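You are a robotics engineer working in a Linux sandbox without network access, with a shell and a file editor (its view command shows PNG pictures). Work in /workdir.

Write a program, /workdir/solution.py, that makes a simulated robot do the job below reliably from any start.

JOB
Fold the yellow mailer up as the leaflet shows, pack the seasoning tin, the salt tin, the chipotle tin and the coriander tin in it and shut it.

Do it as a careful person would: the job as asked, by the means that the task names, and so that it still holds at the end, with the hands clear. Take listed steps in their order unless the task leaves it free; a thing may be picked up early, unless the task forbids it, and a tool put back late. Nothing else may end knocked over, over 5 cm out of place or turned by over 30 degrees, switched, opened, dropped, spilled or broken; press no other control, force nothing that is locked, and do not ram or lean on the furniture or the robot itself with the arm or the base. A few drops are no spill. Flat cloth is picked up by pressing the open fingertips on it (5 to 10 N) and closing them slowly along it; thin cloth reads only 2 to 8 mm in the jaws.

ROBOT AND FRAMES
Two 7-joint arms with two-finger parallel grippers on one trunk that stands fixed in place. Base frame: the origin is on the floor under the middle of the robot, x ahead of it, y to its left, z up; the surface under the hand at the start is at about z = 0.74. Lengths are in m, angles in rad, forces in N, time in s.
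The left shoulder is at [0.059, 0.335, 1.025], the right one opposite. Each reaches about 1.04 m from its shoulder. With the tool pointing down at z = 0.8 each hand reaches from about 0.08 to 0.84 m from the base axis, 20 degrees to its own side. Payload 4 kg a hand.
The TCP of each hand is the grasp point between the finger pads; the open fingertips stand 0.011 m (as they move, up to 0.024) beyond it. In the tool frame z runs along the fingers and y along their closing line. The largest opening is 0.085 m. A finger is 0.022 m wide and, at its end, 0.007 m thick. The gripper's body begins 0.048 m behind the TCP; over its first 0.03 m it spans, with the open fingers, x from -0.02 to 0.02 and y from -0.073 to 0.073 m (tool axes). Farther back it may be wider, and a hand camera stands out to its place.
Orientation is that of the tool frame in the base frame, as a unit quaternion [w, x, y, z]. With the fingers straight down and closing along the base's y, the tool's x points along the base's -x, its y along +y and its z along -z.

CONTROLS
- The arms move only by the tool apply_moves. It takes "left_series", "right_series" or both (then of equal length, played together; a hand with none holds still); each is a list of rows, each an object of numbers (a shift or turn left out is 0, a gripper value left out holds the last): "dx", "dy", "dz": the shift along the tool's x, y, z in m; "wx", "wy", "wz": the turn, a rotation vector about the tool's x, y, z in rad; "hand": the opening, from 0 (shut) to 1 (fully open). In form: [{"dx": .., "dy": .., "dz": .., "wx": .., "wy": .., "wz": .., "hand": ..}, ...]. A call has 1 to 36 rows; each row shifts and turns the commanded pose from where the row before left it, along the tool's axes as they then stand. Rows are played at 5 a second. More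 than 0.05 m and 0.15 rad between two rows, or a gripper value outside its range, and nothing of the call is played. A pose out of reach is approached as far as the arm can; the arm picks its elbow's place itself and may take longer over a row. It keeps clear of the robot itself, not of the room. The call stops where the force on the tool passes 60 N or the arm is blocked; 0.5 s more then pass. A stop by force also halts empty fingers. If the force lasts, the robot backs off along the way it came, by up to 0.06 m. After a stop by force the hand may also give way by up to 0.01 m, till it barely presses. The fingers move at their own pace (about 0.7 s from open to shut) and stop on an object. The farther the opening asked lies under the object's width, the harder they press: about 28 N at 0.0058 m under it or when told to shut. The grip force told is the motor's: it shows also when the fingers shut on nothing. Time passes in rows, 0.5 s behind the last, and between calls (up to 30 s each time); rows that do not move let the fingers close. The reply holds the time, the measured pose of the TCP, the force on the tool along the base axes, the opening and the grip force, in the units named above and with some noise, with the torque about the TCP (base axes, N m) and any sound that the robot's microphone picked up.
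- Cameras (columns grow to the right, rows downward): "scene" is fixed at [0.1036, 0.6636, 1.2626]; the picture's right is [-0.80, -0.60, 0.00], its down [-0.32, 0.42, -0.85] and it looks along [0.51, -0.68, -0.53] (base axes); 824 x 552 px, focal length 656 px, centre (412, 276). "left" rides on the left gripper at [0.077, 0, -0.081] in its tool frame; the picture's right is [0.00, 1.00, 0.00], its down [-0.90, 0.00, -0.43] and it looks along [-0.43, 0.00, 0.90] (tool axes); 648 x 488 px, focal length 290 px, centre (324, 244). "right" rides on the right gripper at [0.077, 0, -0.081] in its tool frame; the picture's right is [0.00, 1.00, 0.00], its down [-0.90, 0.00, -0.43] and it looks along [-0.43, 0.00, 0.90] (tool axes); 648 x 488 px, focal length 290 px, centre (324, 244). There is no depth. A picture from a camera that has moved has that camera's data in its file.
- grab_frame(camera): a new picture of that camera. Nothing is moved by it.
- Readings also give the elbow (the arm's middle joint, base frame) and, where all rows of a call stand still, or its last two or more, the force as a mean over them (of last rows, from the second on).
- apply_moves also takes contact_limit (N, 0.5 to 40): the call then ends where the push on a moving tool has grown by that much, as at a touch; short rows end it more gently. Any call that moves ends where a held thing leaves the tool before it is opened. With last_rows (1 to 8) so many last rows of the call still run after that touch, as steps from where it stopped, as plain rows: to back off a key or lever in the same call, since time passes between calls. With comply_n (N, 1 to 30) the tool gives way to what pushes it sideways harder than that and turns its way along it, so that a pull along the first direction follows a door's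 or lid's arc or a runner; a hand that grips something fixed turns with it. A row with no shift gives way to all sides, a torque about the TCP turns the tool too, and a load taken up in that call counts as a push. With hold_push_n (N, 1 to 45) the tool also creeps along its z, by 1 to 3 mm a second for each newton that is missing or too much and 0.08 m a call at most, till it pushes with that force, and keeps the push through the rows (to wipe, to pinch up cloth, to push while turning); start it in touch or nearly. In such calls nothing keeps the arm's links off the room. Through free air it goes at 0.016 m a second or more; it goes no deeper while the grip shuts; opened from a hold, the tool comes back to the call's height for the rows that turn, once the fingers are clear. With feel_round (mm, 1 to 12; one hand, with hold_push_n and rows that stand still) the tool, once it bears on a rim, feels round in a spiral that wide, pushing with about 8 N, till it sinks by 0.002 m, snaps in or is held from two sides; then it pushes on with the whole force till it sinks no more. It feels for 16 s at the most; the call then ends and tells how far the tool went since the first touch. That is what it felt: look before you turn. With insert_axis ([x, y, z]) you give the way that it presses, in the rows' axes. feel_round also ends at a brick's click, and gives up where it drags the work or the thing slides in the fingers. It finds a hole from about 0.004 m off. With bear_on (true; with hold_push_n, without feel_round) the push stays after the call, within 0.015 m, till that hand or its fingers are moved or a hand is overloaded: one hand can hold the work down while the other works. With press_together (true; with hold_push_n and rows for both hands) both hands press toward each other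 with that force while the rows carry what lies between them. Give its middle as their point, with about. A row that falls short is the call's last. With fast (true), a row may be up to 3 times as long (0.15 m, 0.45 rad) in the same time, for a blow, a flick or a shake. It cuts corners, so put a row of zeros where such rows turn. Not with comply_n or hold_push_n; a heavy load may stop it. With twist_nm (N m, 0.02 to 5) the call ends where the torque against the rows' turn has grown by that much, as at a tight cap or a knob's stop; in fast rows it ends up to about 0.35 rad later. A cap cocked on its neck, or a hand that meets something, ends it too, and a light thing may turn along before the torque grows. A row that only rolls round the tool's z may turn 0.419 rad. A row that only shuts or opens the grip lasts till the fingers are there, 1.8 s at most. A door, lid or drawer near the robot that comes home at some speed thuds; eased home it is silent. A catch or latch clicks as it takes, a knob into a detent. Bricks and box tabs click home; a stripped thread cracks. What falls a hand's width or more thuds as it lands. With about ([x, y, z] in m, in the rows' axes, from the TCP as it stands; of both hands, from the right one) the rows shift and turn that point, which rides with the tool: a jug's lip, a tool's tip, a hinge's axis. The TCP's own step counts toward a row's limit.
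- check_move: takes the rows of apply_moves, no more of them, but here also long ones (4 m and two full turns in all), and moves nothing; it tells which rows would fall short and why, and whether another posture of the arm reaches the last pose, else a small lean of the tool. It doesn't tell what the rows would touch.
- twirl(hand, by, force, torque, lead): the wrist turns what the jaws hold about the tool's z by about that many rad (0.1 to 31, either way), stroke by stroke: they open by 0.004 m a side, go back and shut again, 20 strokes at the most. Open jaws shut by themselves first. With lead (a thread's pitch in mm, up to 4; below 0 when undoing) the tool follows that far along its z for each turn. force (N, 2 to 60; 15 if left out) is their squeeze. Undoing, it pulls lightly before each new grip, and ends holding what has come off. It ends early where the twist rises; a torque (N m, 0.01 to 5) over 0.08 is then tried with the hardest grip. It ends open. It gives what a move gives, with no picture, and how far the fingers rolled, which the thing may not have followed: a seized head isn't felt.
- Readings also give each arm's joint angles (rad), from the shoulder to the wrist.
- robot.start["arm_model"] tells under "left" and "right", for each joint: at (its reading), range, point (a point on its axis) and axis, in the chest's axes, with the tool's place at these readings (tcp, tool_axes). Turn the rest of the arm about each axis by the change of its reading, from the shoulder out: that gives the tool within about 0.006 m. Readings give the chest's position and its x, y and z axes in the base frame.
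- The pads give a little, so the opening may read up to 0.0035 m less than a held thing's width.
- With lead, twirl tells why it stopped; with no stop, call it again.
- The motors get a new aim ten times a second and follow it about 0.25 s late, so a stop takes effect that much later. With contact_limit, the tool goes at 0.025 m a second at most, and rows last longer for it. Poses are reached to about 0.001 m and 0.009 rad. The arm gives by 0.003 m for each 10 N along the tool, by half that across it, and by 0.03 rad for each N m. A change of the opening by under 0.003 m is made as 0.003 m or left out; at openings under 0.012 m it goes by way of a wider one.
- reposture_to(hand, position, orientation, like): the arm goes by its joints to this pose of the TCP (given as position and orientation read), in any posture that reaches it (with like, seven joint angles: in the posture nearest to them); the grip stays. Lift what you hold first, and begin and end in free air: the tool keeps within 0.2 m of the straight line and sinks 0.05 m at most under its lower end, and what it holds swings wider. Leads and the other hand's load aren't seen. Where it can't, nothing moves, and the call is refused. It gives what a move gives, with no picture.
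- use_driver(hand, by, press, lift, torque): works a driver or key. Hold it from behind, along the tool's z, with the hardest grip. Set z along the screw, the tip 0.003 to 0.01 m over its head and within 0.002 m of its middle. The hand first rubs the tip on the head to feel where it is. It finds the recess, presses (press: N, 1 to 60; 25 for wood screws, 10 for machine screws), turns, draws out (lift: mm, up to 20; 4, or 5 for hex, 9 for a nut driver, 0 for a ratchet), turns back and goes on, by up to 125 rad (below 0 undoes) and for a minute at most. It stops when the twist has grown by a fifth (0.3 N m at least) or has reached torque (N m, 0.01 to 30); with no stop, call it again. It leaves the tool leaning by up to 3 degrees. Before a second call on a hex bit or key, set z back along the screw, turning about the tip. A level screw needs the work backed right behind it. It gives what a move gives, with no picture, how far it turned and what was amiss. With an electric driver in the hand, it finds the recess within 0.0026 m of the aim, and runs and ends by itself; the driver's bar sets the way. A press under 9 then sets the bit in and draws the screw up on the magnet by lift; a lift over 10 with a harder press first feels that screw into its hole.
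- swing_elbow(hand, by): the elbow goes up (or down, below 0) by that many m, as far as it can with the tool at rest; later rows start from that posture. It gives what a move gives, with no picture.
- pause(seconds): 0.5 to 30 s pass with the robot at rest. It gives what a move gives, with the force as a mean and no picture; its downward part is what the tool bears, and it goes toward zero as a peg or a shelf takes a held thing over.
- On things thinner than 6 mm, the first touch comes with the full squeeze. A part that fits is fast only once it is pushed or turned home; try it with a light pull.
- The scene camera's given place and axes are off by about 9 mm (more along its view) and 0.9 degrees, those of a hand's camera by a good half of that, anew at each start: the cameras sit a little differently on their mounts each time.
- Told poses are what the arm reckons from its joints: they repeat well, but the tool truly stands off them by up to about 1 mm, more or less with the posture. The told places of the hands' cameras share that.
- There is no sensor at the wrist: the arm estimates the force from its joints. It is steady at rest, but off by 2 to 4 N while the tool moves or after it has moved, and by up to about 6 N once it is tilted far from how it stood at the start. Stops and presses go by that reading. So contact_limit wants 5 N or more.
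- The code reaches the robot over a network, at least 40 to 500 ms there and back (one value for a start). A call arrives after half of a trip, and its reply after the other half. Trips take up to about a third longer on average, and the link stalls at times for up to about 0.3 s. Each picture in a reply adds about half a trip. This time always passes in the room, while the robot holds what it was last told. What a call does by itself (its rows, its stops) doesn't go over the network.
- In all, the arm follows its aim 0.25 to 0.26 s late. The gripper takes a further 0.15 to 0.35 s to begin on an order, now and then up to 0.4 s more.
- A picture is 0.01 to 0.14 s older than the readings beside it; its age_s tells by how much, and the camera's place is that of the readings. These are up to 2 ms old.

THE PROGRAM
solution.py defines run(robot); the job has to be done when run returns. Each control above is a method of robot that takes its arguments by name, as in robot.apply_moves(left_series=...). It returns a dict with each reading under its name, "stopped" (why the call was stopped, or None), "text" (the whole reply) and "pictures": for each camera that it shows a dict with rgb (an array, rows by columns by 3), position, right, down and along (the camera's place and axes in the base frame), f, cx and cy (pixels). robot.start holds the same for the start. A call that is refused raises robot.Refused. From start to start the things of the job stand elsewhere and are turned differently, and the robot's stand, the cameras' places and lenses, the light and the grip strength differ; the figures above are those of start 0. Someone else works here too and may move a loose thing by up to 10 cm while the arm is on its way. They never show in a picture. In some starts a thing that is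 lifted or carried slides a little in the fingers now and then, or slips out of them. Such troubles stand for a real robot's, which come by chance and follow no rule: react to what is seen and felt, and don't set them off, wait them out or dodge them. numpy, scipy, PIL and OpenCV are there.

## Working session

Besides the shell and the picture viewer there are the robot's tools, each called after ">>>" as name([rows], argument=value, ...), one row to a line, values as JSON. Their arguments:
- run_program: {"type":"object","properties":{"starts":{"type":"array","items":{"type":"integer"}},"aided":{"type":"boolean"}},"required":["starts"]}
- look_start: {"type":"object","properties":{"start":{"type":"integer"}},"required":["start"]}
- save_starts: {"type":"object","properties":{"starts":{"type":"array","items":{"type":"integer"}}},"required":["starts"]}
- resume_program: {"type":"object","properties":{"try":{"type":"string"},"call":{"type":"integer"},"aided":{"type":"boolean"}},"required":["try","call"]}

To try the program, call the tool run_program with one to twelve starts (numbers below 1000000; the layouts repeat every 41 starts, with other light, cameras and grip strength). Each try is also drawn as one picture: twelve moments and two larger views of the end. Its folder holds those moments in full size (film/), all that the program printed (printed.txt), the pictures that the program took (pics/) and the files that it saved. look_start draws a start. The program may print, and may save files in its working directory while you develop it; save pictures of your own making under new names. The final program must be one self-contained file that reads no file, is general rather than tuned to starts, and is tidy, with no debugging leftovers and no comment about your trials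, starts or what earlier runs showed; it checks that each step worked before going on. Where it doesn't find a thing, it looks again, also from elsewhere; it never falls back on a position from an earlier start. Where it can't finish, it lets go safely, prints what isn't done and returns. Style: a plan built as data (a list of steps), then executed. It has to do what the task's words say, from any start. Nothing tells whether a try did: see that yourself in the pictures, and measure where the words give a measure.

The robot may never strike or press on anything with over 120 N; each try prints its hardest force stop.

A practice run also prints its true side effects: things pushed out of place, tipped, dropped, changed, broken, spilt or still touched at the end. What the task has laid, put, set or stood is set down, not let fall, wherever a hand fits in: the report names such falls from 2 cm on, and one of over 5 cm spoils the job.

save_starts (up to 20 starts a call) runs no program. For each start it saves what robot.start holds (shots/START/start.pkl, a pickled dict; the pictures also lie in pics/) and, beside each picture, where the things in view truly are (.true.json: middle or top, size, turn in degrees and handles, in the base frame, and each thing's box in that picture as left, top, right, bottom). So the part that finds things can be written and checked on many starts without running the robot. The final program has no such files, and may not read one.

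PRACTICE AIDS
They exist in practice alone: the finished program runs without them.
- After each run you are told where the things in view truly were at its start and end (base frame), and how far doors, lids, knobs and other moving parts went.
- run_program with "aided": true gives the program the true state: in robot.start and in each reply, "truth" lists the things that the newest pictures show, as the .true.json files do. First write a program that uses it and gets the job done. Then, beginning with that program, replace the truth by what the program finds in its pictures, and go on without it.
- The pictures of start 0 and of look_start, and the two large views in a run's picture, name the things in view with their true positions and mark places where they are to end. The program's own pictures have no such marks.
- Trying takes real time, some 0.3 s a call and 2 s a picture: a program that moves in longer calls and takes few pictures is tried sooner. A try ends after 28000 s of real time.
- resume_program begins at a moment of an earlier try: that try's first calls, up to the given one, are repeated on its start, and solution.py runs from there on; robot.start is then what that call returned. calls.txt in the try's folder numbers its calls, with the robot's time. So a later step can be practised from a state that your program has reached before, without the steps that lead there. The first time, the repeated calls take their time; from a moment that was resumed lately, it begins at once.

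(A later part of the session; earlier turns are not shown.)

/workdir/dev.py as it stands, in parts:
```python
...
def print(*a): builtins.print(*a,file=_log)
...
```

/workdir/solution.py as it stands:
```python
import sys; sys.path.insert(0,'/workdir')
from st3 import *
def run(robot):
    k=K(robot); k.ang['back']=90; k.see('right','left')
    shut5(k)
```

View /workdir/pics/m.png

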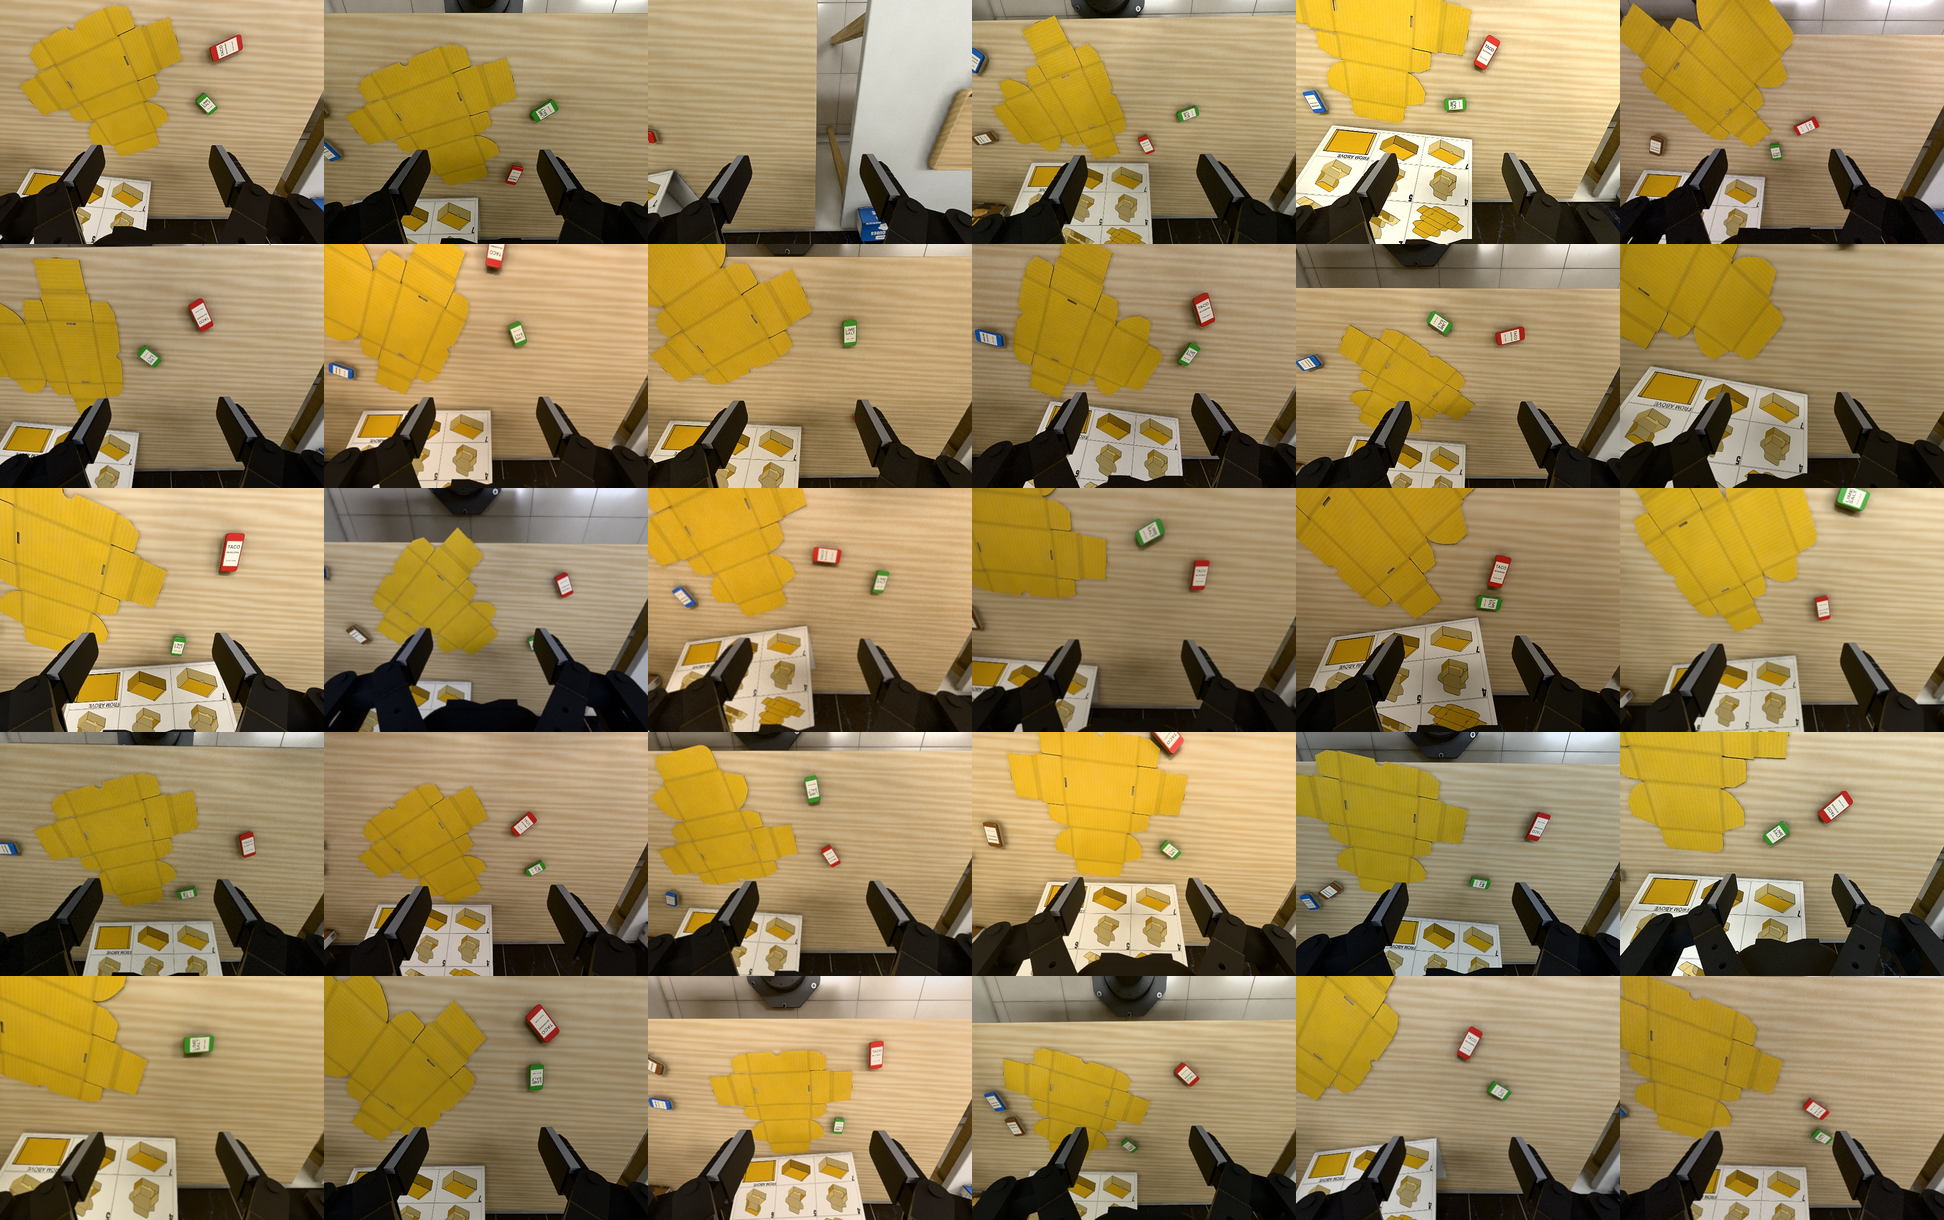

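```bash
cd /workdir && for r in 037 038 039 040; do echo == $r; cat runs/${r}_start0/solution.py | tail -n +3; cut -c1-230 runs/${r}_start0/log.txt | sed -E 's/\[0\.[0-9]+, -?0\.[0-9]+, 0\.7[0-9]+\] //'; done
```

```text
== 037
def run(robot):
    k=K(robot); k.see('right','scene')
    k.mv(-1,[PARK(-1)])
    k.free(1,110); k.see('right',msg='free')
    k.mv(1,[PARK(1)]); k.mv(-1,[HOLD(-1,110)]); k.hold(-1,HOLD(-1),20); k.see('left','right',msg='held')
    reback(k,1); side2(k,1)
  [] -90.0  back=78 bearL=79 bearR=80 fearL=105 fearR=77 front=93
  [free] -90.0  back=78 bearL=79 bearR=80 fearL=84 fearR=77 front=89
  [held] -90.0  back=78 bearL=79 bearR=80 fearL=84 fearR=77 front=89
t=328  r (65.8,62.1,49.4) e(0.8,3.1,-1.5) F(0.9,6.0,-4.7) g0.0 
  [pushed] -90.0  back=93 bearL=79 bearR=80 fearL=84 fearR=77 front=89
  [released] -90.0  back=88 bearL=79 bearR=80 fearL=84 fearR=77 front=89
  joints right [ 0.805  0.499  0.632  1.92   2.869 -0.85  -0.133] [224.  -8. 110.]
t=343  r (217.9,-7.8,0.1) e(5.7,0.4,2.1) F(11.0,0.3,7.6) g0.0 
t=346  r (206.0,-7.9,35.6) e(7.0,0.2,0.9) F(10.3,-0.1,4.7) g0.0 
  [lift] -90.0  back=88 bearL=79 bearR=80 fearL=84 fearR=77 front=89 innerR=24 topR=12
t=358  r (79.8,-13.1,85.2) e(0.1,-1.0,0.5) F(2.5,-0.5,0.5) g0.0 
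  [up] -90.0  back=84 bearL=79 bearR=90 fearL=84 fearR=90 front=83 innerR=21 outerR=90 topR=8
t=361  r (65.5,-11.3,79.8) e(1.2,0.7,0.3) F(3.8,0.2,0.7) g0.0 
  [knee20] -90.0  back=84 bearL=79 bearR=93 fearL=84 fearR=92 front=83 innerR=30 outerR=91 topR=28
t=363  r (53.8,-12.6,74.5) e(-0.4,-0.5,1.0) F(2.5,-0.0,2.4) g0.0 
  [knee40] -90.0  back=84 bearL=79 bearR=90 fearL=84 fearR=90 front=83 innerR=28 outerR=90 topR=46
t=366  r (44.9,-13.0,61.2) e(0.3,-0.9,-0.3) F(2.2,-0.6,1.4) g0.0 
  [knee60] -90.0  back=84 bearL=79 bearR=90 fearL=84 fearR=90 front=83 innerR=26 outerR=90 topR=70
t=369  r (41.8,-12.5,41.6) e(-0.1,-0.5,0.6) F(0.9,-0.5,2.7) g0.0 
  [knee75] -90.0  back=84 bearL=79 bearR=90 fearL=84 fearR=90 front=83 innerR=38 outerR=90 topR=88
  [knee set] -90.0  back=84 bearL=79 bearR=83 fearL=84 fearR=83 front=84 innerR=20 outerR=57 topR=57
== 038
def run(robot):
    k=K(robot); k.see('right','scene')
    t,R,g=k.at(-1); k.cmd['left']=k.conv((V(t[0],t[1],-16),R,0))[:2]
    roll3(k,1)
  [] -90.0  back=84 bearL=79 bearR=83 fearL=84 fearR=83 front=84 innerR=20 outerR=57 topR=57
  [free] -90.0  back=84 bearL=79 bearR=83 fearL=84 fearR=82 front=84 innerR=19 outerR=57 topR=52
t=388  r (93.4,-10.2,50.2) e(0.2,-0.2,-1.0) F(0.6,-1.1,-1.3) g84.9 
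t=390  r (62.3,-10.9,73.7) e(0.7,-0.9,0.1) F(3.0,-0.1,-1.7) g85.1 
  [upright] -90.0  back=82 bearL=79 bearR=89 fearL=84 fearR=89 front=83 innerR=19 outerR=86 topR=52
t=393  r (66.8,-10.1,65.4) e(0.8,-0.1,-0.7) F(2.8,-1.1,-0.6) g68.3 
  [(90, 42, 45, 68)] -90.0  back=82 bearL=79 bearR=89 fearL=84 fearR=89 front=83 innerR=19 outerR=86 topR=52
t=396  r (66.6,-10.1,55.9) e(0.8,-0.2,-0.2) F(1.6,-1.2,-0.7) g56.4 
  [(90, 42, 30, 56)] -90.0  back=82 bearL=79 bearR=89 fearL=84 fearR=89 front=83 innerR=21 outerR=86 topR=65
t=399  r (68.4,-10.9,43.1) e(0.3,-0.9,-0.1) F(0.6,-1.9,0.7) g46.7 
  [(90, 36, 18, 46)] -90.0  back=82 bearL=79 bearR=89 fearL=84 fearR=89 front=83 innerR=27 outerR=87 topR=82
t=402  r (74.4,-10.4,30.0) e(0.6,-0.3,0.8) F(-0.5,1.1,3.2) g33.1 
  [(90, 26, 11, 33)] -90.0  back=83 bearL=79 bearR=89 fearL=84 fearR=89 front=83 innerR=51 outerR=88 topR=89
t=405  r (79.3,-10.6,24.0) e(0.3,-0.6,-0.1) F(-2.3,2.1,1.6) g22.3 
  [(90, 23, 6, 22)] -90.0  back=83 bearL=79 bearR=89 fearL=84 fearR=89 front=83 innerR=71 outerR=89 topR=89
t=408  r (81.0,-11.1,23.4) e(-1.8,-1.0,1.0) F(-3.9,0.4,4.0) g18.4 
  [(90, 22, 2, 14)] -90.0  back=83 bearL=79 bearR=89 fearL=84 fearR=89 front=83 innerR=82 outerR=89 topR=84
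t=412  r (83.9,-10.9,24.1) e(-2.0,-0.9,2.2) F(-4.1,-1.1,4.1) g12.4 
  [(90, 22, 0, 8)] -90.0  back=83 bearL=79 bearR=89 fearL=84 fearR=89 front=83 innerR=106 outerR=90 topR=70
t=417  r (85.4,-10.8,24.0) e(-0.6,-0.8,2.1) F(-2.5,-1.2,4.9) g9.2 
t=418  r (85.3,-10.7,21.7) e(0.3,-0.7,-0.3) F(0.1,0.7,0.3) g21.6 
  [open] -90.0  back=83 bearL=79 bearR=89 fearL=84 fearR=89 front=83 innerR=106 outerR=90 topR=74
== 039
def run(robot):
    k=K(robot); k.see('right','scene')
    grip_wall(k,1); print(k.last['text'], list(k.last))
    k.free(-1,120); k.mv(-1,[PARK(-1)]); k.see('left')
    side2(k,-1); roll3(k,-1)
  [] -90.0  back=83 bearL=79 bearR=89 fearL=84 fearR=89 front=83 innerR=105 outerR=90 topR=74
t=430  r (85.1,-10.6,23.7) e(0.1,-0.6,5.9) F(4.3,-2.8,12.6) g9.7 
time: 430.3
left_position: [0.4398, 0.035, 0.7659]
left_orientation: [0.017, -0.041, 0.991, -0.127]
left_force: [-5.6, 3.2, 38.9]
left_moment: [0.18, 0.32, -0.21]
left_finger_gap: 0.0
left_grasp_force: 18.1
left_joint angles: [0.663, 0.723, 0.188, 1.93, 2.34, -0.452, 0.106]
left_elbow: [0.2828, 0.1631, 1.3401]
right_position: [0.4361, -0.0801, 0.7882]
right_orientation: [0.027, -0.001, 1.0, 0.0]
right_force: [-2.8, -4.3, 12.6]
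right_moment: [0.14, 0.01, 0.07]
right_finger_gap: 0.0097
right_grasp_force: 14.2
right_joint angles: [0.965, 0.714, 0.536, 1.885, 2.601, -0.641, -0.108]
right_elbow: [0.2238, -0.1051, 1.3411]
right joints allow a turn about the tool's z of: [3.491, -3.491]
chest position: [-0.0007, -0.0001, 1.0249]
chest axes: [[1.0, 0.0, 0.0009], [0.0, 1.0, 0.0], [-0.0009, 0.0, 1.0]] ['stopped', 'text', 'time', 'left_position', 'left_orientation', 'left_force', 'left_moment', 'left_finger_gap', 'left_grasp_force', 'left_joint angles', 'left
  [] -90.0  back=83 bearL=79 bearR=90 fearL=84 fearR=90 front=83 innerR=104 outerR=90 topR=76
  joints left [ 0.757  0.485  0.599  1.93   2.896 -0.833 -0.133] [-224.   -8.  110.]
t=442  l (-217.5,-7.9,-0.0) e(-5.3,0.2,2.0) F(-6.4,1.7,8.9) g0.0 
t=445  l (-205.3,-8.2,34.5) e(-6.6,-0.1,0.0) F(-10.1,-0.1,5.6) g0.0 
  [lift] -90.0  back=83 bearL=79 bearR=90 fearL=84 fearR=90 front=83 innerL=22 innerR=103 outerR=90 topL=13 topR=78
t=458  l (-79.4,-12.3,84.1) e(0.3,-0.2,-0.6) F(-1.2,-0.7,2.9) g0.0 ['heard: click']
  [up] -90.0  back=83 bearL=79 bearR=90 fearL=90 fearR=90 front=83 innerL=17 innerR=101 outerL=90 outerR=90 topL=11 topR=80
t=460  l (-64.9,-12.0,79.9) e(-0.6,0.1,0.4) F(-4.5,0.5,4.4) g0.0 
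  [knee20] -90.0  back=83 bearL=79 bearR=90 fearL=90 fearR=90 front=83 innerL=26 innerR=101 outerL=90 outerR=90 topL=32 topR=80
t=463  l (-54.7,-11.7,73.9) e(-0.4,0.4,0.4) F(-0.6,0.7,4.4) g0.0 
  [knee40] -90.0  back=83 bearL=79 bearR=90 fearL=90 fearR=90 front=83 innerL=25 innerR=101 outerL=90 outerR=90 topL=50 topR=80
t=466  l (-44.3,-12.0,62.0) e(0.3,0.1,0.5) F(1.4,1.3,4.4) g0.0 
  [knee60] -90.0  back=83 bearL=90 bearR=90 fearL=90 fearR=90 front=83 innerL=23 innerR=101 outerL=90 outerR=90 topL=72 topR=80
t=469  l (-42.0,-11.7,40.9) e(-0.1,0.4,-0.1) F(2.3,0.9,5.2) g0.0 
  [knee75] -90.0  back=83 bearL=90 bearR=90 fearL=90 fearR=90 front=83 innerL=26 innerR=101 outerL=90 outerR=90 topL=99 topR=80
  [knee set] -90.0  back=83 bearL=90 bearR=90 fearL=86 fearR=90 front=83 innerL=13 innerR=101 outerL=90 outerR=90 topL=64 topR=80
  [free] -90.0  back=83 bearL=90 bearR=90 fearL=86 fearR=90 front=88 innerL=12 innerR=101 outerL=90 outerR=90 topL=58 topR=80
t=485  l (-92.9,-10.1,50.7) e(0.3,-0.1,-0.6) F(0.9,-0.3,2.5) g85.1 
t=486  l (-61.5,-9.7,72.9) e(0.1,0.3,-0.7) F(-0.4,-0.3,-0.1) g85.1 
  [upright] -90.0  back=83 bearL=89 bearR=90 fearL=89 fearR=90 front=88 innerL=12 innerR=101 outerL=87 outerR=90 topL=58 topR=80
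t=489  l (-66.0,-9.3,65.4) e(0.0,0.7,-0.7) F(2.3,2.8,1.6) g68.3 
  [(90, 42, 45, 68)] -90.0  back=83 bearL=89 bearR=90 fearL=89 fearR=90 front=88 innerL=12 innerR=101 outerL=88 outerR=90 topL=58 topR=80
t=492  l (-66.4,-9.7,55.8) e(-0.6,0.3,-0.4) F(1.0,2.0,2.3) g56.8 
  [(90, 42, 30, 56)] -90.0  back=83 bearL=89 bearR=90 fearL=89 fearR=90 front=88 innerL=14 innerR=101 outerL=88 outerR=90 topL=70 topR=80
t=496  l (-67.6,-10.0,42.6) e(0.6,-0.0,-0.6) F(0.4,-0.7,3.6) g46.7 
  [(90, 36, 18, 46)] -90.0  back=83 bearL=89 bearR=90 fearL=89 fearR=90 front=88 innerL=17 innerR=101 outerL=89 outerR=90 topL=90 topR=80
t=498  l (-73.6,-9.8,30.0) e(0.2,0.2,0.8) F(0.7,0.2,7.3) g33.1 
  [(90, 26, 11, 33)] -90.0  back=83 bearL=89 bearR=90 fearL=89 fearR=90 front=88 innerL=38 innerR=101 outerL=90 outerR=90 topL=99 topR=80
t=501  l (-79.6,-9.8,24.7) e(-0.5,0.3,0.6) F(0.9,-0.1,7.6) g21.2 
  [(90, 23, 6, 22)] -90.0  back=83 bearL=89 bearR=90 fearL=89 fearR=90 front=88 innerL=61 innerR=100 outerL=90 outerR=90 topL=99 topR=80
t=504  l (-79.7,-10.3,25.2) e(3.0,-0.1,2.8) F(6.0,-1.3,8.6) g20.7 
  [(90, 22, 2, 14)] -90.0  back=83 bearL=89 bearR=90 fearL=89 fearR=90 front=88 innerL=62 innerR=100 outerL=89 outerR=90 topL=98 topR=80
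t=507  l (-80.5,-10.2,25.6) e(5.0,-0.1,3.5) F(8.1,-0.7,7.1) g20.7 
  [(90, 22, 0, 8)] -90.0  back=83 bearL=89 bearR=90 fearL=89 fearR=90 front=88 innerL=63 innerR=100 outerL=89 outerR=90 topL=98 topR=80
t=512  l (-79.7,-10.3,25.6) e(4.9,-0.2,3.5) F(7.9,-0.9,6.8) g20.7 
t=514  l (-81.3,-9.7,24.5) e(3.5,0.4,2.5) F(6.1,-0.2,6.7) g23.2 
  [open] -90.0  back=83 bearL=89 bearR=90 fearL=89 fearR=90 front=88 innerL=67 innerR=100 outerL=89 outerR=90 topL=95 topR=80
== 040
def run(robot):
    k=K(robot); k.see('right','scene'); s=-1
    t,R,g=k.at(1); k.cmd['right']=k.conv((V(t[0],t[1],18),R,3))[:2]; k.hand['right']=3/85; k.cmd['right']=k.conv((V(t[0],t[1],18),R,3))[:2]
    k.sync('left')
    for a in ((91,22,0,32),(91,9,0,30),(90,11,0,22),(90,15,0,12),(90,17,0,3),(90,17,0,3)):
        k.mv(s,[G2(s,*a)]*2,8,True,ramp=True); k.see(HN[s],msg=str(a))
    for z in (12,7,2,-3):
        k.mv(s,[(V(s*85,-10,z),G2(s,90,0,0,3)[1],3)],3,True); k.see(HN[s],msg=str(z))
    k.mv(s,[G2(s,96,12,0,22)]*3,8,True); k.see(HN[s],HN[-s],'scene',msg='open')
  [] -90.0  bearL=89 bearR=90 fearL=89 fearR=90 innerL=67 innerR=100 outerL=89 outerR=90 topL=95 topR=80
t=519  l (-78.0,-10.3,18.9) e(-2.8,-0.5,-3.1) F(1.6,-0.4,3.0) g32.4 
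  [(91, 22, 0, 32)] -90.0  bearL=89 bearR=90 fearL=89 fearR=90 front=89 innerL=60 innerR=100 outerL=89 outerR=90 topL=95 topR=80
t=522  l (-77.6,-10.0,8.0) e(-1.5,-0.2,-1.0) F(4.3,-0.2,7.8) g29.9 
  [(91, 9, 0, 30)] -90.0  bearL=89 bearR=90 fearL=89 fearR=90 front=89 innerL=64 innerR=100 outerL=89 outerR=90 topL=97 topR=80
t=524  l (-80.0,-10.4,8.2) e(-1.0,-0.4,-2.9) F(7.2,-0.0,2.8) g23.7 
  [(90, 11, 0, 22)] -90.0  bearL=89 bearR=90 fearL=89 fearR=90 front=89 innerL=78 innerR=100 outerL=89 outerR=90 topL=87 topR=80
t=526  l (-86.9,-10.7,10.3) e(0.0,0.0,0.0) F(3.1,0.9,2.8) g10.3 ['stopped in row 3 (left hand): the held thing left the tool; the commanded pose is now the measured one']
  [(90, 15, 0, 12)] -90.0 1 bearL=89 bearR=90 fearL=90 fearR=90 front=89 innerL=100 innerR=100 outerL=90 outerR=90 topL=80 topR=80
t=529  l (-87.8,-10.0,16.0) e(0.8,-0.0,-0.8) F(5.8,2.3,2.4) g9.9 
  [(90, 17, 0, 3)] -90.0 2 bearL=89 bearR=90 fearL=89 fearR=90 front=89 innerL=100 innerR=100 outerL=90 outerR=90 topL=81 topR=80
t=531  l (-86.2,-10.1,15.9) e(2.4,-0.1,-0.9) F(7.9,2.4,1.9) g9.9 
  [(90, 17, 0, 3)] -90.0 2 bearL=89 bearR=90 fearL=89 fearR=90 front=89 innerL=100 innerR=100 outerL=90 outerR=90 topL=81 topR=80
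t=533  l (-82.7,-9.7,12.8) e(2.2,0.2,1.0) F(6.0,0.7,3.3) g9.7 
  [12] -90.0 1 bearL=89 bearR=90 fearL=89 fearR=90 front=89 innerL=100 innerR=100 outerL=90 outerR=90 topL=81 topR=80
t=535  l (-83.0,-9.5,8.7) e(1.9,0.4,1.9) F(5.2,-0.5,5.5) g9.2 
  [7] -90.0  bearL=89 bearR=90 fearL=89 fearR=90 front=89 innerL=99 innerR=100 outerL=90 outerR=90 topL=81 topR=80
t=537  l (-84.7,-9.5,8.6) e(0.1,0.5,6.8) F(1.2,-3.6,17.4) g9.2 
  [2] -90.0  bearL=89 bearR=90 fearL=89 fearR=90 front=89 innerL=99 innerR=100 outerL=90 outerR=90 topL=81 topR=80
t=539  l (-84.8,-9.3,8.4) e(0.1,0.6,11.6) F(-0.6,-5.8,27.7) g9.2 
  [-3] -90.0  bearL=89 bearR=90 fearL=89 fearR=90 front=89 innerL=98 innerR=100 outerL=90 outerR=90 topL=82 topR=80
t=541  l (-84.8,-9.4,12.6) e(0.2,0.6,0.6) F(1.3,1.8,1.9) g22.3 
  [open] -90.0  bearL=89 bearR=90 fearL=89 fearR=90 front=89 innerL=96 innerR=100 outerL=90 outerR=90 topL=83 topR=80
```

```bash
cd /workdir && python3 - <<'E'
import pickle,numpy as np
s=pickle.load(open('shots/4/start.pkl','rb'))
print([k for k in s]); m=s['arm_model']
for h in ('left','right'):
    print(h, {k:v for k,v in m[h].items() if k!='joints'} if isinstance(m[h],dict) else '')
    for j in (m[h]['joints'] if isinstance(m[h],dict) and 'joints' in m[h] else []): print('  ',j)
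print({k:(v if k!='rgb' else v.shape) for k,v in s['pictures']['left'].items()})
for i in range(30):
    s=pickle.load(open(f'shots/{i}/start.pkl','rb'))
    print(i,np.round(s['left_position'],2),np.round(s['left_orientation'],2),np.round(s['right_position'],2),np.round(s['right_orientation'],2),s['chest position'],round(s['pictures']['left']['f']),round(s['pictures']['right']['f']),np.round(s['pictures']['scene']['position'],2))
E
grep -n "body\|forearm" runs/043_start0/log.txt | cut -c1-400
```

```text
['stopped', 'text', 'time', 'left_position', 'left_orientation', 'left_force', 'left_moment', 'left_finger_gap', 'left_grasp_force', 'left_joint angles', 'left_elbow', 'right_position', 'right_orientation', 'right_force', 'right_moment', 'right_finger_gap', 'right_grasp_force', 'right_joint angles', 'right_elbow', 'chest position', 'chest axes', 'pictures', 'arm_model']
left {'at': [-0.39357, 0.4126, -0.85888, 1.47463, 0.3159, 1.39836, 2.66442], 'range': [[-3.05433, 3.05433], [-2.19911, 2.19911], [-3.05433, 3.05433], [0.03491, 2.53073], [-3.05433, 3.05433], [-2.04204, 2.04204], [-3.05433, 3.05433]], 'point': [[0.06, 0.33, -0.1284], [0.0579, 0.335, 0.0], [0.1334, 0.3732, 0.1927], [0.2088, 0.4, 0.3874], [0.3886, 0.3001, 0.3533], [0.4812, 0.2519, 0.335], [0.4812, 0.2523, 0.1676]], 'axis': [[0.0, 0.0, -1.0], [-0.3834, 0.9236, 0.0], [0.3703, 0.1537, 0.9161], [0.3901, 0.8693, -0.3036], [0.8747, -0.4528, -0.1727], [0.4601, 0.8878, 0.0026], [0.0002, 0.0028, -1.0]], 'slides': [False, False, False, False, False, False, False], 'tcp': [0.4812, 0.2527, 0.0255], 'tool_axes': [[-1.0, 0.001, -0.0002], [0.001, 1.0, 0.0028], [0.0002, 0.0028, -1.0]]}
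right {'at': [0.04433, 0.55711, -0.62064, 1.25489, 0.31538, 1.42558, 2.50682], 'range': [[-3.05433, 3.05433], [-2.19911, 2.19911], [-3.05433, 3.05433], [0.03491, 2.53073], [-3.05433, 3.05433], [-2.04204, 2.04204], [-3.05433, 3.05433]], 'point': [[0.06, -0.33, -0.1284], [0.0602, -0.3354, 0.0], [0.1716, -0.3368, 0.1786], [0.2794, -0.3268, 0.3591], [0.4418, -0.1991, 0.3308], [0.5259, -0.1366, 0.3155], [0.5257, -0.1364, 0.148]], 'axis': [[0.0, 0.0, 1.0], [-0.0444, 0.999, 0.0], [-0.5282, -0.0235, -0.8488], [-0.5293, 0.7908, 0.3075], [-0.7952, -0.5887, 0.145], [-0.5949, 0.8038, 0.0006], [0.0006, -0.0003, 1.0]], 'slides': [False, False, False, False, False, False, False], 'tcp': [0.5256, -0.1363, 0.006], 'tool_axes': [[-1.0, -0.0024, 0.0006], [-0.0024, 1.0, 0.0003], [-0.0006, 0.0003, -1.0]]}
{'position': array([0.4034, 0.2523, 1.1322]), 'right': array([0.0011, 1.    , 0.0027]), 'down': array([ 0.9022, -0.0022,  0.4314]), 'along': array([ 0.4314,  0.002 , -0.9022]), 'f': 290.4, 'cx': 324.0, 'cy': 244.0, 'age_s': 0.027, 'rgb': (488, 648, 3)}
0 [0.51 0.18 1.04] [0. 0. 1. 0.] [ 0.51 -0.2   0.99] [0. 0. 1. 0.] [0.0, 0.0001, 1.0246] 290 290 [0.1  0.66 1.26]
1 [0.38 0.01 1.  ] [0. 0. 1. 0.] [ 0.44 -0.44  1.08] [0. 0. 1. 0.] [-0.0001, -0.0001, 1.0247] 290 290 [0.27 0.62 1.25]
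2 [0.48 0.55 1.  ] [0. 0. 1. 0.] [ 0.54 -0.48  0.98] [ 0. -0.  1.  0.] [-0.0001, 0.0, 1.0248] 290 290 [ 0.04 -0.72  1.3 ]
3 [0.43 0.16 1.08] [0. 0. 1. 0.] [ 0.5  -0.21  1.04] [0. 0. 1. 0.] [-0.0002, 0.0, 1.0248] 290 290 [0.07 1.08 1.37]
4 [0.48 0.25 1.05] [0. 0. 1. 0.] [ 0.53 -0.14  1.03] [ 0. -0.  1.  0.] [-0.0, -0.0001, 1.0248] 290 290 [0.   1.13 1.12]
5 [0.45 0.31 1.04] [ 0. -0.  1.  0.] [ 0.52 -0.17  1.01] [ 0.  0.  1. -0.] [-0.0, -0.0, 1.025] 290 290 [0.1  0.82 1.12]
6 [0.5  0.22 1.02] [ 0. -0.  1.  0.] [ 0.48 -0.25  1.08] [0. 0. 1. 0.] [0.0001, 0.0, 1.0248] 290 290 [0.25 0.77 1.05]
7 [0.51 0.18 1.03] [ 0. -0.  1.  0.] [ 0.51 -0.2   0.97] [0. 0. 1. 0.] [-0.0001, -0.0, 1.0248] 290 290 [0.   0.6  1.11]
8 [0.53 0.11 1.02] [0. 0. 1. 0.] [ 0.52 -0.28  1.02] [0. 0. 1. 0.] [0.0, 0.0, 1.0247] 290 290 [0.32 0.79 1.12]
9 [0.53 0.14 1.03] [0. 0. 1. 0.] [ 0.5  -0.21  1.01] [0. 0. 1. 0.] [-0.0001, 0.0001, 1.0248] 290 290 [0.51 0.8  1.14]
10 [0.48 0.26 1.04] [0. 0. 1. 0.] [ 0.44 -0.12  1.05] [0. 0. 1. 0.] [0.0003, -0.0001, 1.0249] 290 290 [0.48 0.86 1.16]
11 [0.52 0.27 1.  ] [ 0. -0.  1.  0.] [ 0.53 -0.1   0.98] [0. 0. 1. 0.] [-0.0001, 0.0001, 1.0249] 290 290 [0.42 0.87 1.25]
12 [0.52 0.17 0.98] [ 0. -0.  1. -0.] [ 0.51 -0.19  1.03] [0. 0. 1. 0.] [-0.0002, -0.0, 1.0247] 290 290 [0.21 0.75 1.16]
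13 [0.44 0.12 1.06] [0. 0. 1. 0.] [ 0.49 -0.24  1.05] [0. 0. 1. 0.] [-0.0001, -0.0, 1.0248] 290 290 [0.12 0.8  1.11]
14 [0.44 0.14 1.06] [-0. -0.  1.  0.] [ 0.47 -0.28  1.01] [0. 0. 1. 0.] [-0.0002, 0.0001, 1.0245] 290 290 [0.01 0.77 1.07]
15 [0.52 0.16 1.02] [ 0.  0.  1. -0.] [ 0.45 -0.3   1.03] [0. 0. 1. 0.] [0.0002, -0.0003, 1.0248] 290 290 [0.35 0.84 1.08]
16 [0.51 0.2  1.01] [ 0. -0.  1. -0.] [ 0.42 -0.18  1.08] [0. 0. 1. 0.] [0.0001, 0.0, 1.0248] 290 290 [0.04 0.67 1.2 ]
17 [0.45 0.08 1.04] [ 0. -0.  1.  0.] [ 0.56 -0.38  0.99] [ 0. -0.  1.  0.] [-0.0001, -0.0, 1.0246] 290 290 [0.02 1.07 1.18]
18 [0.37 0.04 1.03] [ 0. -0.  1.  0.] [ 0.52 -0.35  1.  ] [0. 0. 1. 0.] [-0.0001, -0.0, 1.0248] 290 290 [0.28 0.68 1.26]
19 [0.42 0.18 1.08] [-0. -0.  1. -0.] [ 0.48 -0.26  1.07] [0. 0. 1. 0.] [-0.0, -0.0001, 1.0248] 290 290 [-0.01  0.66  1.09]
20 [0.47 0.26 1.07] [-0.  0.  1.  0.] [ 0.52 -0.15  0.99] [ 0. -0.  1.  0.] [0.0, -0.0, 1.025] 290 290 [0.27 0.85 1.09]
21 [0.45 0.09 1.05] [ 0. -0.  1.  0.] [ 0.49 -0.23  0.98] [0. 0. 1. 0.] [0.0002, 0.0, 1.025] 290 290 [-0.05  0.91  1.38]
22 [0.45 0.09 1.03] [ 0. -0.  1.  0.] [ 0.52 -0.35  0.98] [ 0. -0.  1.  0.] [-0.0002, 0.0001, 1.0248] 290 290 [0.14 0.75 1.15]
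23 [0.5  0.21 0.98] [0. 0. 1. 0.] [ 0.44 -0.14  1.06] [0. 0. 1. 0.] [0.0, -0.0002, 1.0248] 290 290 [0.27 0.92 1.07]
24 [0.52 0.16 0.99] [ 0. -0.  1.  0.] [ 0.49 -0.24  1.07] [0. 0. 1. 0.] [0.0, 0.0001, 1.0249] 290 290 [0.31 0.75 1.21]
25 [0.5  0.21 1.  ] [0. 0. 1. 0.] [ 0.52 -0.15  0.98] [0. 0. 1. 0.] [0.0, 0.0001, 1.0249] 290 290 [0.05 0.66 1.18]
26 [0.43 0.17 1.08] [0. 0. 1. 0.] [ 0.52 -0.14  1.  ] [ 0. -0.  1. -0.] [0.0001, -0.0, 1.0247] 290 290 [0.01 0.64 1.16]
27 [0.38 0.02 1.05] [0. 0. 1. 0.] [ 0.55 -0.51  0.98] [0. 0. 1. 0.] [0.0, 0.0, 1.0247] 290 290 [0.23 0.99 1.16]
28 [0.52 0.15 1.04] [0. 0. 1. 0.] [ 0.47 -0.28  1.02] [ 0. -0.  1. -0.] [0.0001, -0.0001, 1.0248] 290 290 [ 0.07 -0.01  2.05]
29 [0.5  0.22 1.02] [ 0. -0.  1.  0.] [ 0.5  -0.22  1.  ] [ 0. -0.  1.  0.] [-0.0002, 0.0001, 1.0248] 290 290 [0.15 0.74 1.18]
13:t=787  r (21.4,-4.3,85.6) e(-3.5,9.7,13.8) F(0.0,10.2,31.0) g69.9 ['the right forearm leant on something, up to 6 N']
15:t=790  r (29.5,5.2,83.7) e(0.0,0.0,0.0) F(1.1,0.7,4.6) g70.4 ['the right forearm leant on something, up to 127 N', 'hardest press of base, trunk or arm so far: 125 N', "stopped in row 3 (right hand): the arm was blocked (forearm on the robot's body); the commanded pose is now the measured one"]
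```

```bash
cd /workdir && ls runs/051_start0/film; python3 - <<'E'
from PIL import Image
im=Image.open('/workdir/runs/051_start0/film.png'); print(im.size)
a=Image.open('/workdir/shots/28/pics/000_scene.png'); b=Image.open('/workdir/shots/17/pics/000_scene.png')
W=Image.new('RGB',(1648,552+500)); W.paste(a,(0,0)); W.paste(b,(824,0)); w,h=im.size; c=im.crop((0,h-int(w*0.38),w,h)); c.thumbnail((1648,500)); W.paste(c,(0,552)); W.save('/workdir/pics/m.png')
E
```

```text
00_751s.png
01_751s.png
02_751s.png
03_751s.png
04_751s.png
05_797s.png
06_797s.png
07_810s.png
08_810s.png
09_810s.png
10_832s.png
11_832s.png
(1280, 1000)
```

View /workdir/pics/m.png

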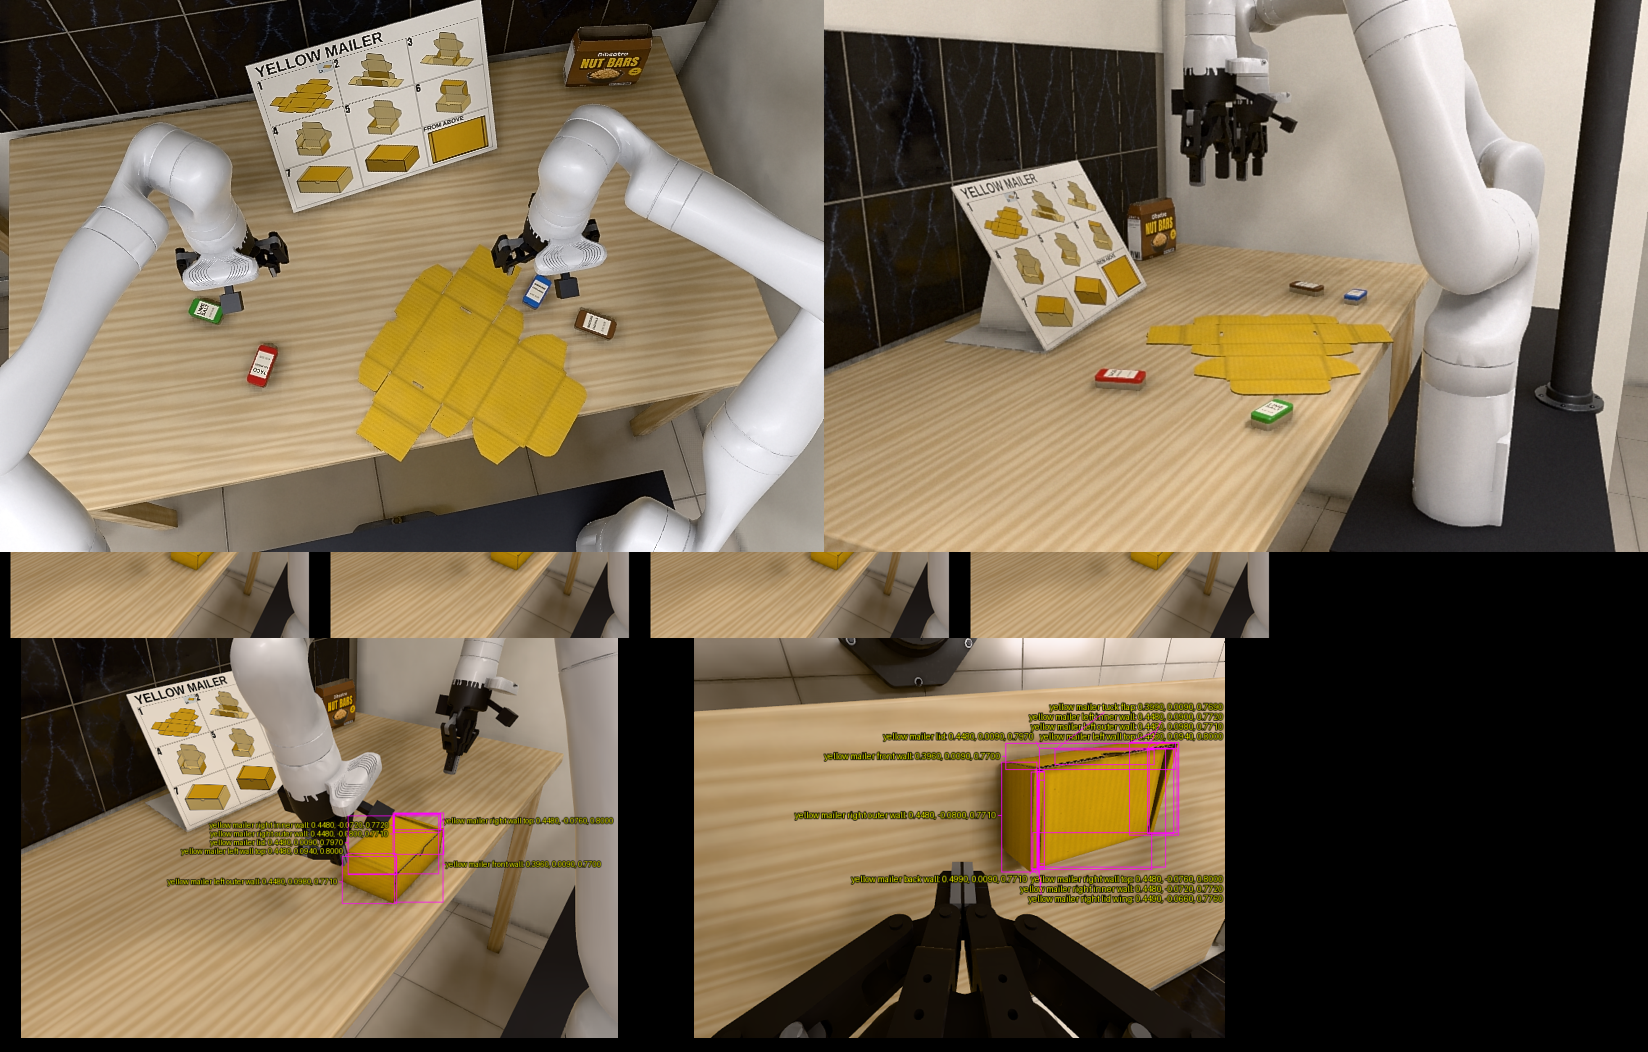

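```bash
cd /workdir
cat > t1.py <<'E'
import pickle,json,numpy as np,cv2
from model import *
def proj(p,P):
    d=P-p['position']; z=d@p['along']; return np.c_[p['cx']+p['f']*(d@p['right'])/z,p['cy']+p['f']*(d@p['down'])/z]
rows=[]
for s in range(30):
    S=pickle.load(open(f'shots/{s}/start.pkl','rb'))
    for c in ('left','right'):
        p=S['pictures'][c]; im=p['rgb'].astype(float)
        T={t['name']:t for t in json.load(open(f'shots/{s}/pics/000_{c}.true.json'))['things']}
        top=im[:280].reshape(-1,3); r=top[:,2]/(top[:,0]+1); w=top[(r>.45)&(r<.82)&(top[:,0]>90)]
        tab=np.median(w,0); y=top[(r<.35)&(top[:,0]>90)&(top[:,1]/top[:,0].clip(1)>.6)&(top[:,1]<top[:,0])]
        o=f'{s}{c[0]} tab {tab.astype(int)} b/r {np.percentile(w[:,2]/w[:,0],[5,50,95]).round(2)} yel {np.median(y,0).astype(int) if len(y)>500 else None}'
        for n,t in T.items():
            if 'tin' in n:
                u=proj(p,np.array([t['centre']]))[0].astype(int)
                if 40<u[0]<600 and 40<u[1]<280:
                    q=im[u[1]-35:u[1]+35,u[0]-35:u[0]+35].reshape(-1,3)/tab
                    k={'se':q[:,0]-q[:,1],'sa':q[:,1]-q[:,0],'co':q[:,2]-q[:,0],'ch':(q[:,0]-q[:,2])*(q[:,0]<.75)}[n[:2]]
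                    o+=f' {n[:2]} {np.median(q[np.argsort(k)[-150:]],0).round(2)} w{np.median(q[np.argsort(q[:,2]+q[:,0])[-100:]],0).round(2)}'
        if s%3==0 or s in(4,13): print(o)
E
python3 t1.py
```

```text
0l tab [193 168 129] b/r [0.6  0.67 0.72] yel [192 153  26] se [0.97 0.24 0.24] w[1.32 1.46 1.77] sa [0.28 0.82 0.28] w[1.29 1.46 1.74]
0r tab [187 156 114] b/r [0.53 0.61 0.67] yel [212 162  27] ch [0.56 0.39 0.14] w[1.27 1.4  1.71]
3l tab [183 163 123] b/r [0.6  0.67 0.72] yel [187 151  25] sa [0.26 0.8  0.26] w[1.23 1.37 1.61]
3r tab [172 149 107] b/r [0.55 0.63 0.7 ] yel [187 149  26] ch [0.55 0.39 0.15] w[1.24 1.36 1.67] co [0.24 0.64 1.58] w[1.33 1.48 1.9 ]
4l tab [233 206 154] b/r [0.59 0.66 0.74] yel [248 199  44] se [0.99 0.28 0.26] w[1.09 1.24 1.65] sa [0.3  0.81 0.29] w[1.09 1.24 1.63] co [0.15 0.52 1.26] w[1.09 1.24 1.66]
4r tab [202 173 121] b/r [0.53 0.6  0.65] yel [237 185  39] co [0.19 0.6  1.5 ] w[1.26 1.47 2.11]
6l tab [179 158 124] b/r [0.63 0.7  0.75] yel [175 140  23] se [0.96 0.18 0.19] w[1.3  1.37 1.64] sa [0.22 0.78 0.23] w[1.19 1.32 1.56]
6r tab [152 138 107] b/r [0.61 0.7  0.78] yel [169 139  24] ch [0.6  0.42 0.22] w[1.47 1.6  1.95] co [0.11 0.54 1.39] w[1.28 1.42 1.87]
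9l tab [166 143 110] b/r [0.58 0.67 0.73] yel [167 131  18] se [0.96 0.21 0.18] w[1.37 1.45 1.76] sa [0.25 0.82 0.23] w[1.27 1.43 1.73]
9r tab [148 129  91] b/r [0.52 0.62 0.7 ] yel [166 134  17] co [0.09 0.57 1.51] w[1.3  1.49 2.03]
12l tab [220 193 151] b/r [0.63 0.68 0.72] yel [222 176  38] se [0.96 0.23 0.23] w[1.16 1.32 1.58]
12r tab [205 179 136] b/r [0.6  0.67 0.72] yel [227 181  43] ch [0.59 0.42 0.24] w[1.24 1.37 1.65] co [0.18 0.57 1.38] w[1.24 1.38 1.73]
13l tab [171 154 129] b/r [0.7  0.76 0.8 ] yel [178 146  32] se [0.96 0.18 0.2 ] w[1.29 1.41 1.67]
13r tab [147 133 111] b/r [0.69 0.77 0.82] yel [166 138  31] co [0.14 0.61 1.53] w[1.35 1.5  1.86]
15l tab [159 137 102] b/r [0.58 0.64 0.69] yel [166 130  22] se [0.96 0.21 0.18] w[1.23 1.34 1.6 ] sa [0.33 0.88 0.39] w[1.25 1.39 1.67]
15r tab [172 154 118] b/r [0.6  0.69 0.75] yel [201 164  33] co [0.16 0.61 1.53] w[1.35 1.51 1.97]
18l tab [159 143 109] b/r [0.61 0.68 0.74] yel [168 137  22] se [0.94 0.17 0.13] w[1.25 1.34 1.61]
18r tab [134 121  90] b/r [0.57 0.67 0.75] yel [161 134  22] ch [0.56 0.38 0.12] w[1.37 1.5  1.87] co [0.13 0.64 1.68] w[1.46 1.65 2.24]
21l tab [228 193 137] b/r [0.54 0.6  0.66] yel [240 185  43] sa [0.31 0.78 0.27] w[1.1  1.25 1.48]
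21r tab [215 182 128] b/r [0.53 0.6  0.65] yel [245 191  43] ch [0.6  0.43 0.2 ] w[1.19 1.35 1.66] co [0.14 0.52 1.3 ] w[1.16 1.29 1.62]
24l tab [187 162 114] b/r [0.55 0.61 0.67] yel [197 156  23] sa [0.3  0.83 0.29] w[1.2  1.32 1.61]
24r tab [177 144  98] b/r [0.48 0.56 0.62] yel [203 152  23]
27l tab [185 164 123] b/r [0.61 0.67 0.79] yel [192 154  30] se [0.94 0.22 0.2 ] w[1.24 1.32 1.58] co [0.1  0.46 1.11] w[1.05 1.16 1.41]
27r tab [128 116  86] b/r [0.6  0.67 0.73] yel [176 147  27] ch [0.64 0.45 0.2 ] w[1.47 1.62 1.97] co [0.14 0.63 1.58] w[1.4  1.54 1.94]
```

```bash
mkdir -p /workdir/src && cd /workdir && cat > src/a_geo.py <<'E'
"""Folds a flat mailer into a box, packs four tins in it and shuts it.

Lengths are in mm and angles in degrees. The world frame has X to the robot's right, Y ahead and Z up from
the table. The mailer's frame has its origin under the middle of the floor and Y toward the lid. A side is
+1 (right) or -1 (left); hand poses are written for the right hand and mirrored for the left.
"""
import re
from collections import namedtuple
from functools import partial

import cv2
import numpy as np
from scipy.optimize import least_squares
from scipy.spatial.transform import Rotation

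RIGHT, LEFT = 1, -1
SIDES = (RIGHT, LEFT)
NAME = {RIGHT: "right", LEFT: "left"}


class Trouble(Exception):
    """A step did not go as planned."""


# ---------------------------------------------------------------- geometry

def vec(*values):
    return np.array(values, float)


def rotation(rotvec):
    return Rotation.from_rotvec(rotvec).as_matrix()


def rotvec(matrix):
    return Rotation.from_matrix(matrix).as_rotvec()


def rot_x(angle):
    return rotation([np.radians(angle), 0, 0])


def rot_y(angle):
    return rotation([0, np.radians(angle), 0])


def rot_z(angle):
    return rotation([0, 0, np.radians(angle)])


def unit(angle):
    return vec(np.cos(np.radians(angle)), np.sin(np.radians(angle)))


def wrap(angle, period=360):
    return (angle + period / 2) % period - period / 2


def rectangle(x0, x1, y0, y1):
    return [(x0, y0), (x1, y0), (x1, y1), (x0, y1)]


BASE_TO_WORLD = rot_z(90)
TABLE = vec(0, 0, 740)


def to_world(position):
    return BASE_TO_WORLD @ (1000 * np.asarray(position, float)) - TABLE


# ---------------------------------------------------------------- the mailer and the tins

BOARD = 2.8
HALF_DEPTH = 51.4
Panel = namedtuple("Panel", "parent hinge outward outline")


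def part(name, side):
    return f"{NAME[side]} {name}"


def make_panels():
    """The blank's convex panels as they lie flat, each hinged to its parent."""
    flap = [(73, 208.9), (73, 245), (68, 256), (58, 260)]
    ear = [(84.9, 54), (128, 54), (132, 58), (132, 92), (107, 106), (84.9, 106)]
    wing = [(77.2, 112), (89, 115), (101, 122), (111, 131), (119, 141), (125, 153), (125, 178), (92, 201), (77.2, 204)]
    inner = [(153.2, -49), (209.5, -46), (209.5, 46), (153.2, 49)]
    table = [("floor", None, None, None, rectangle(-88.3, 88.3, -51.4, 51.4)),
             ("front", "floor", (0, -51.4), (0, -1), rectangle(-85, 85, -109.5, -51.4)),
             ("back", "floor", (0, 51.4), (0, 1), rectangle(-85, 85, 51.4, 109.2)),
             ("lid", "back", (0, 109.2), (0, 1), rectangle(-77.2, 77.2, 109.2, 208.9)),
             ("flap", "lid", (0, 208.9), (0, 1), flap + [(-x, y) for x, y in flap[::-1]])]
    for side in SIDES:
        for name, parent, outline in (("back ear", "back", ear),
                                      ("front ear", "front", [(x, -y) for x, y in ear]),
                                      ("wing", "lid", wing),
                                      ("outer", "floor", rectangle(88.3, 146.3, -52.5, 52.5)),
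                                      ("top", part("outer", side), rectangle(146.3, 153.2, -49, 49)),
                                      ("inner", part("top", side), inner)):
            table.append((part(name, side), parent, (side * outline[0][0], 0), (side, 0),
                          [(side * x, y) for x, y in outline]))
    panels = {}
    for name, parent, hinge, outward, outline in table:
        outline = np.array(outline, float)
        if cv2.contourArea(outline.astype(np.float32), oriented=True) < 0:
            outline = outline[::-1]
        panels[name] = Panel(parent, hinge, outward, outline)
    return panels


PANELS = make_panels()
TINS = {"seasoning": (34, 70), "chipotle": (34, 70), "salt": (32, 60), "coriander": (32, 60)}
TIN_HEIGHT = 18


def fold(angles):
    """Rotation and shift that carry each panel from the flat blank to its place at these crease angles."""
    frames = {"floor": (np.eye(3), np.zeros(3))}
    for name, panel in PANELS.items():
        if panel.parent:
            axes, shift = frames[panel.parent]
            if angles.get(name):
                turn = rotation(np.radians(angles[name]) * vec(panel.outward[1], -panel.outward[0], 0))
                hinge = vec(*panel.hinge, BOARD / 2)
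                axes, shift = axes @ turn, shift + axes @ (hinge - turn @ hinge)
            frames[name] = (axes, shift)
    return frames


def spot(angles, name, x, y):
    """Where the blank's point (x, y) on a panel gets to."""
    axes, shift = fold(angles)[name]
    return axes @ vec(x, y, BOARD / 2) + shift


def place_points(place, points):
    """Points of a frame that stands at place = (X, Y, yaw), in the world."""
    return points @ rot_z(place[2]).T + vec(place[0], place[1], 0)


E
python3 - <<'E'
# ortho crops of the blank for outline checking
import pickle,json,numpy as np,cv2
import sys; sys.path.insert(0,'/workdir/src')
from a_geo import *
S=pickle.load(open('/workdir/shots/0/start.pkl','rb'))
im=S['pictures']['left']['rgb']
cv2.imwrite('/workdir/pics/m.png',cv2.resize(im[:330,20:520,::-1],None,fx=3,fy=3,interpolation=cv2.INTER_CUBIC))
E
```

```text
(no output)
```

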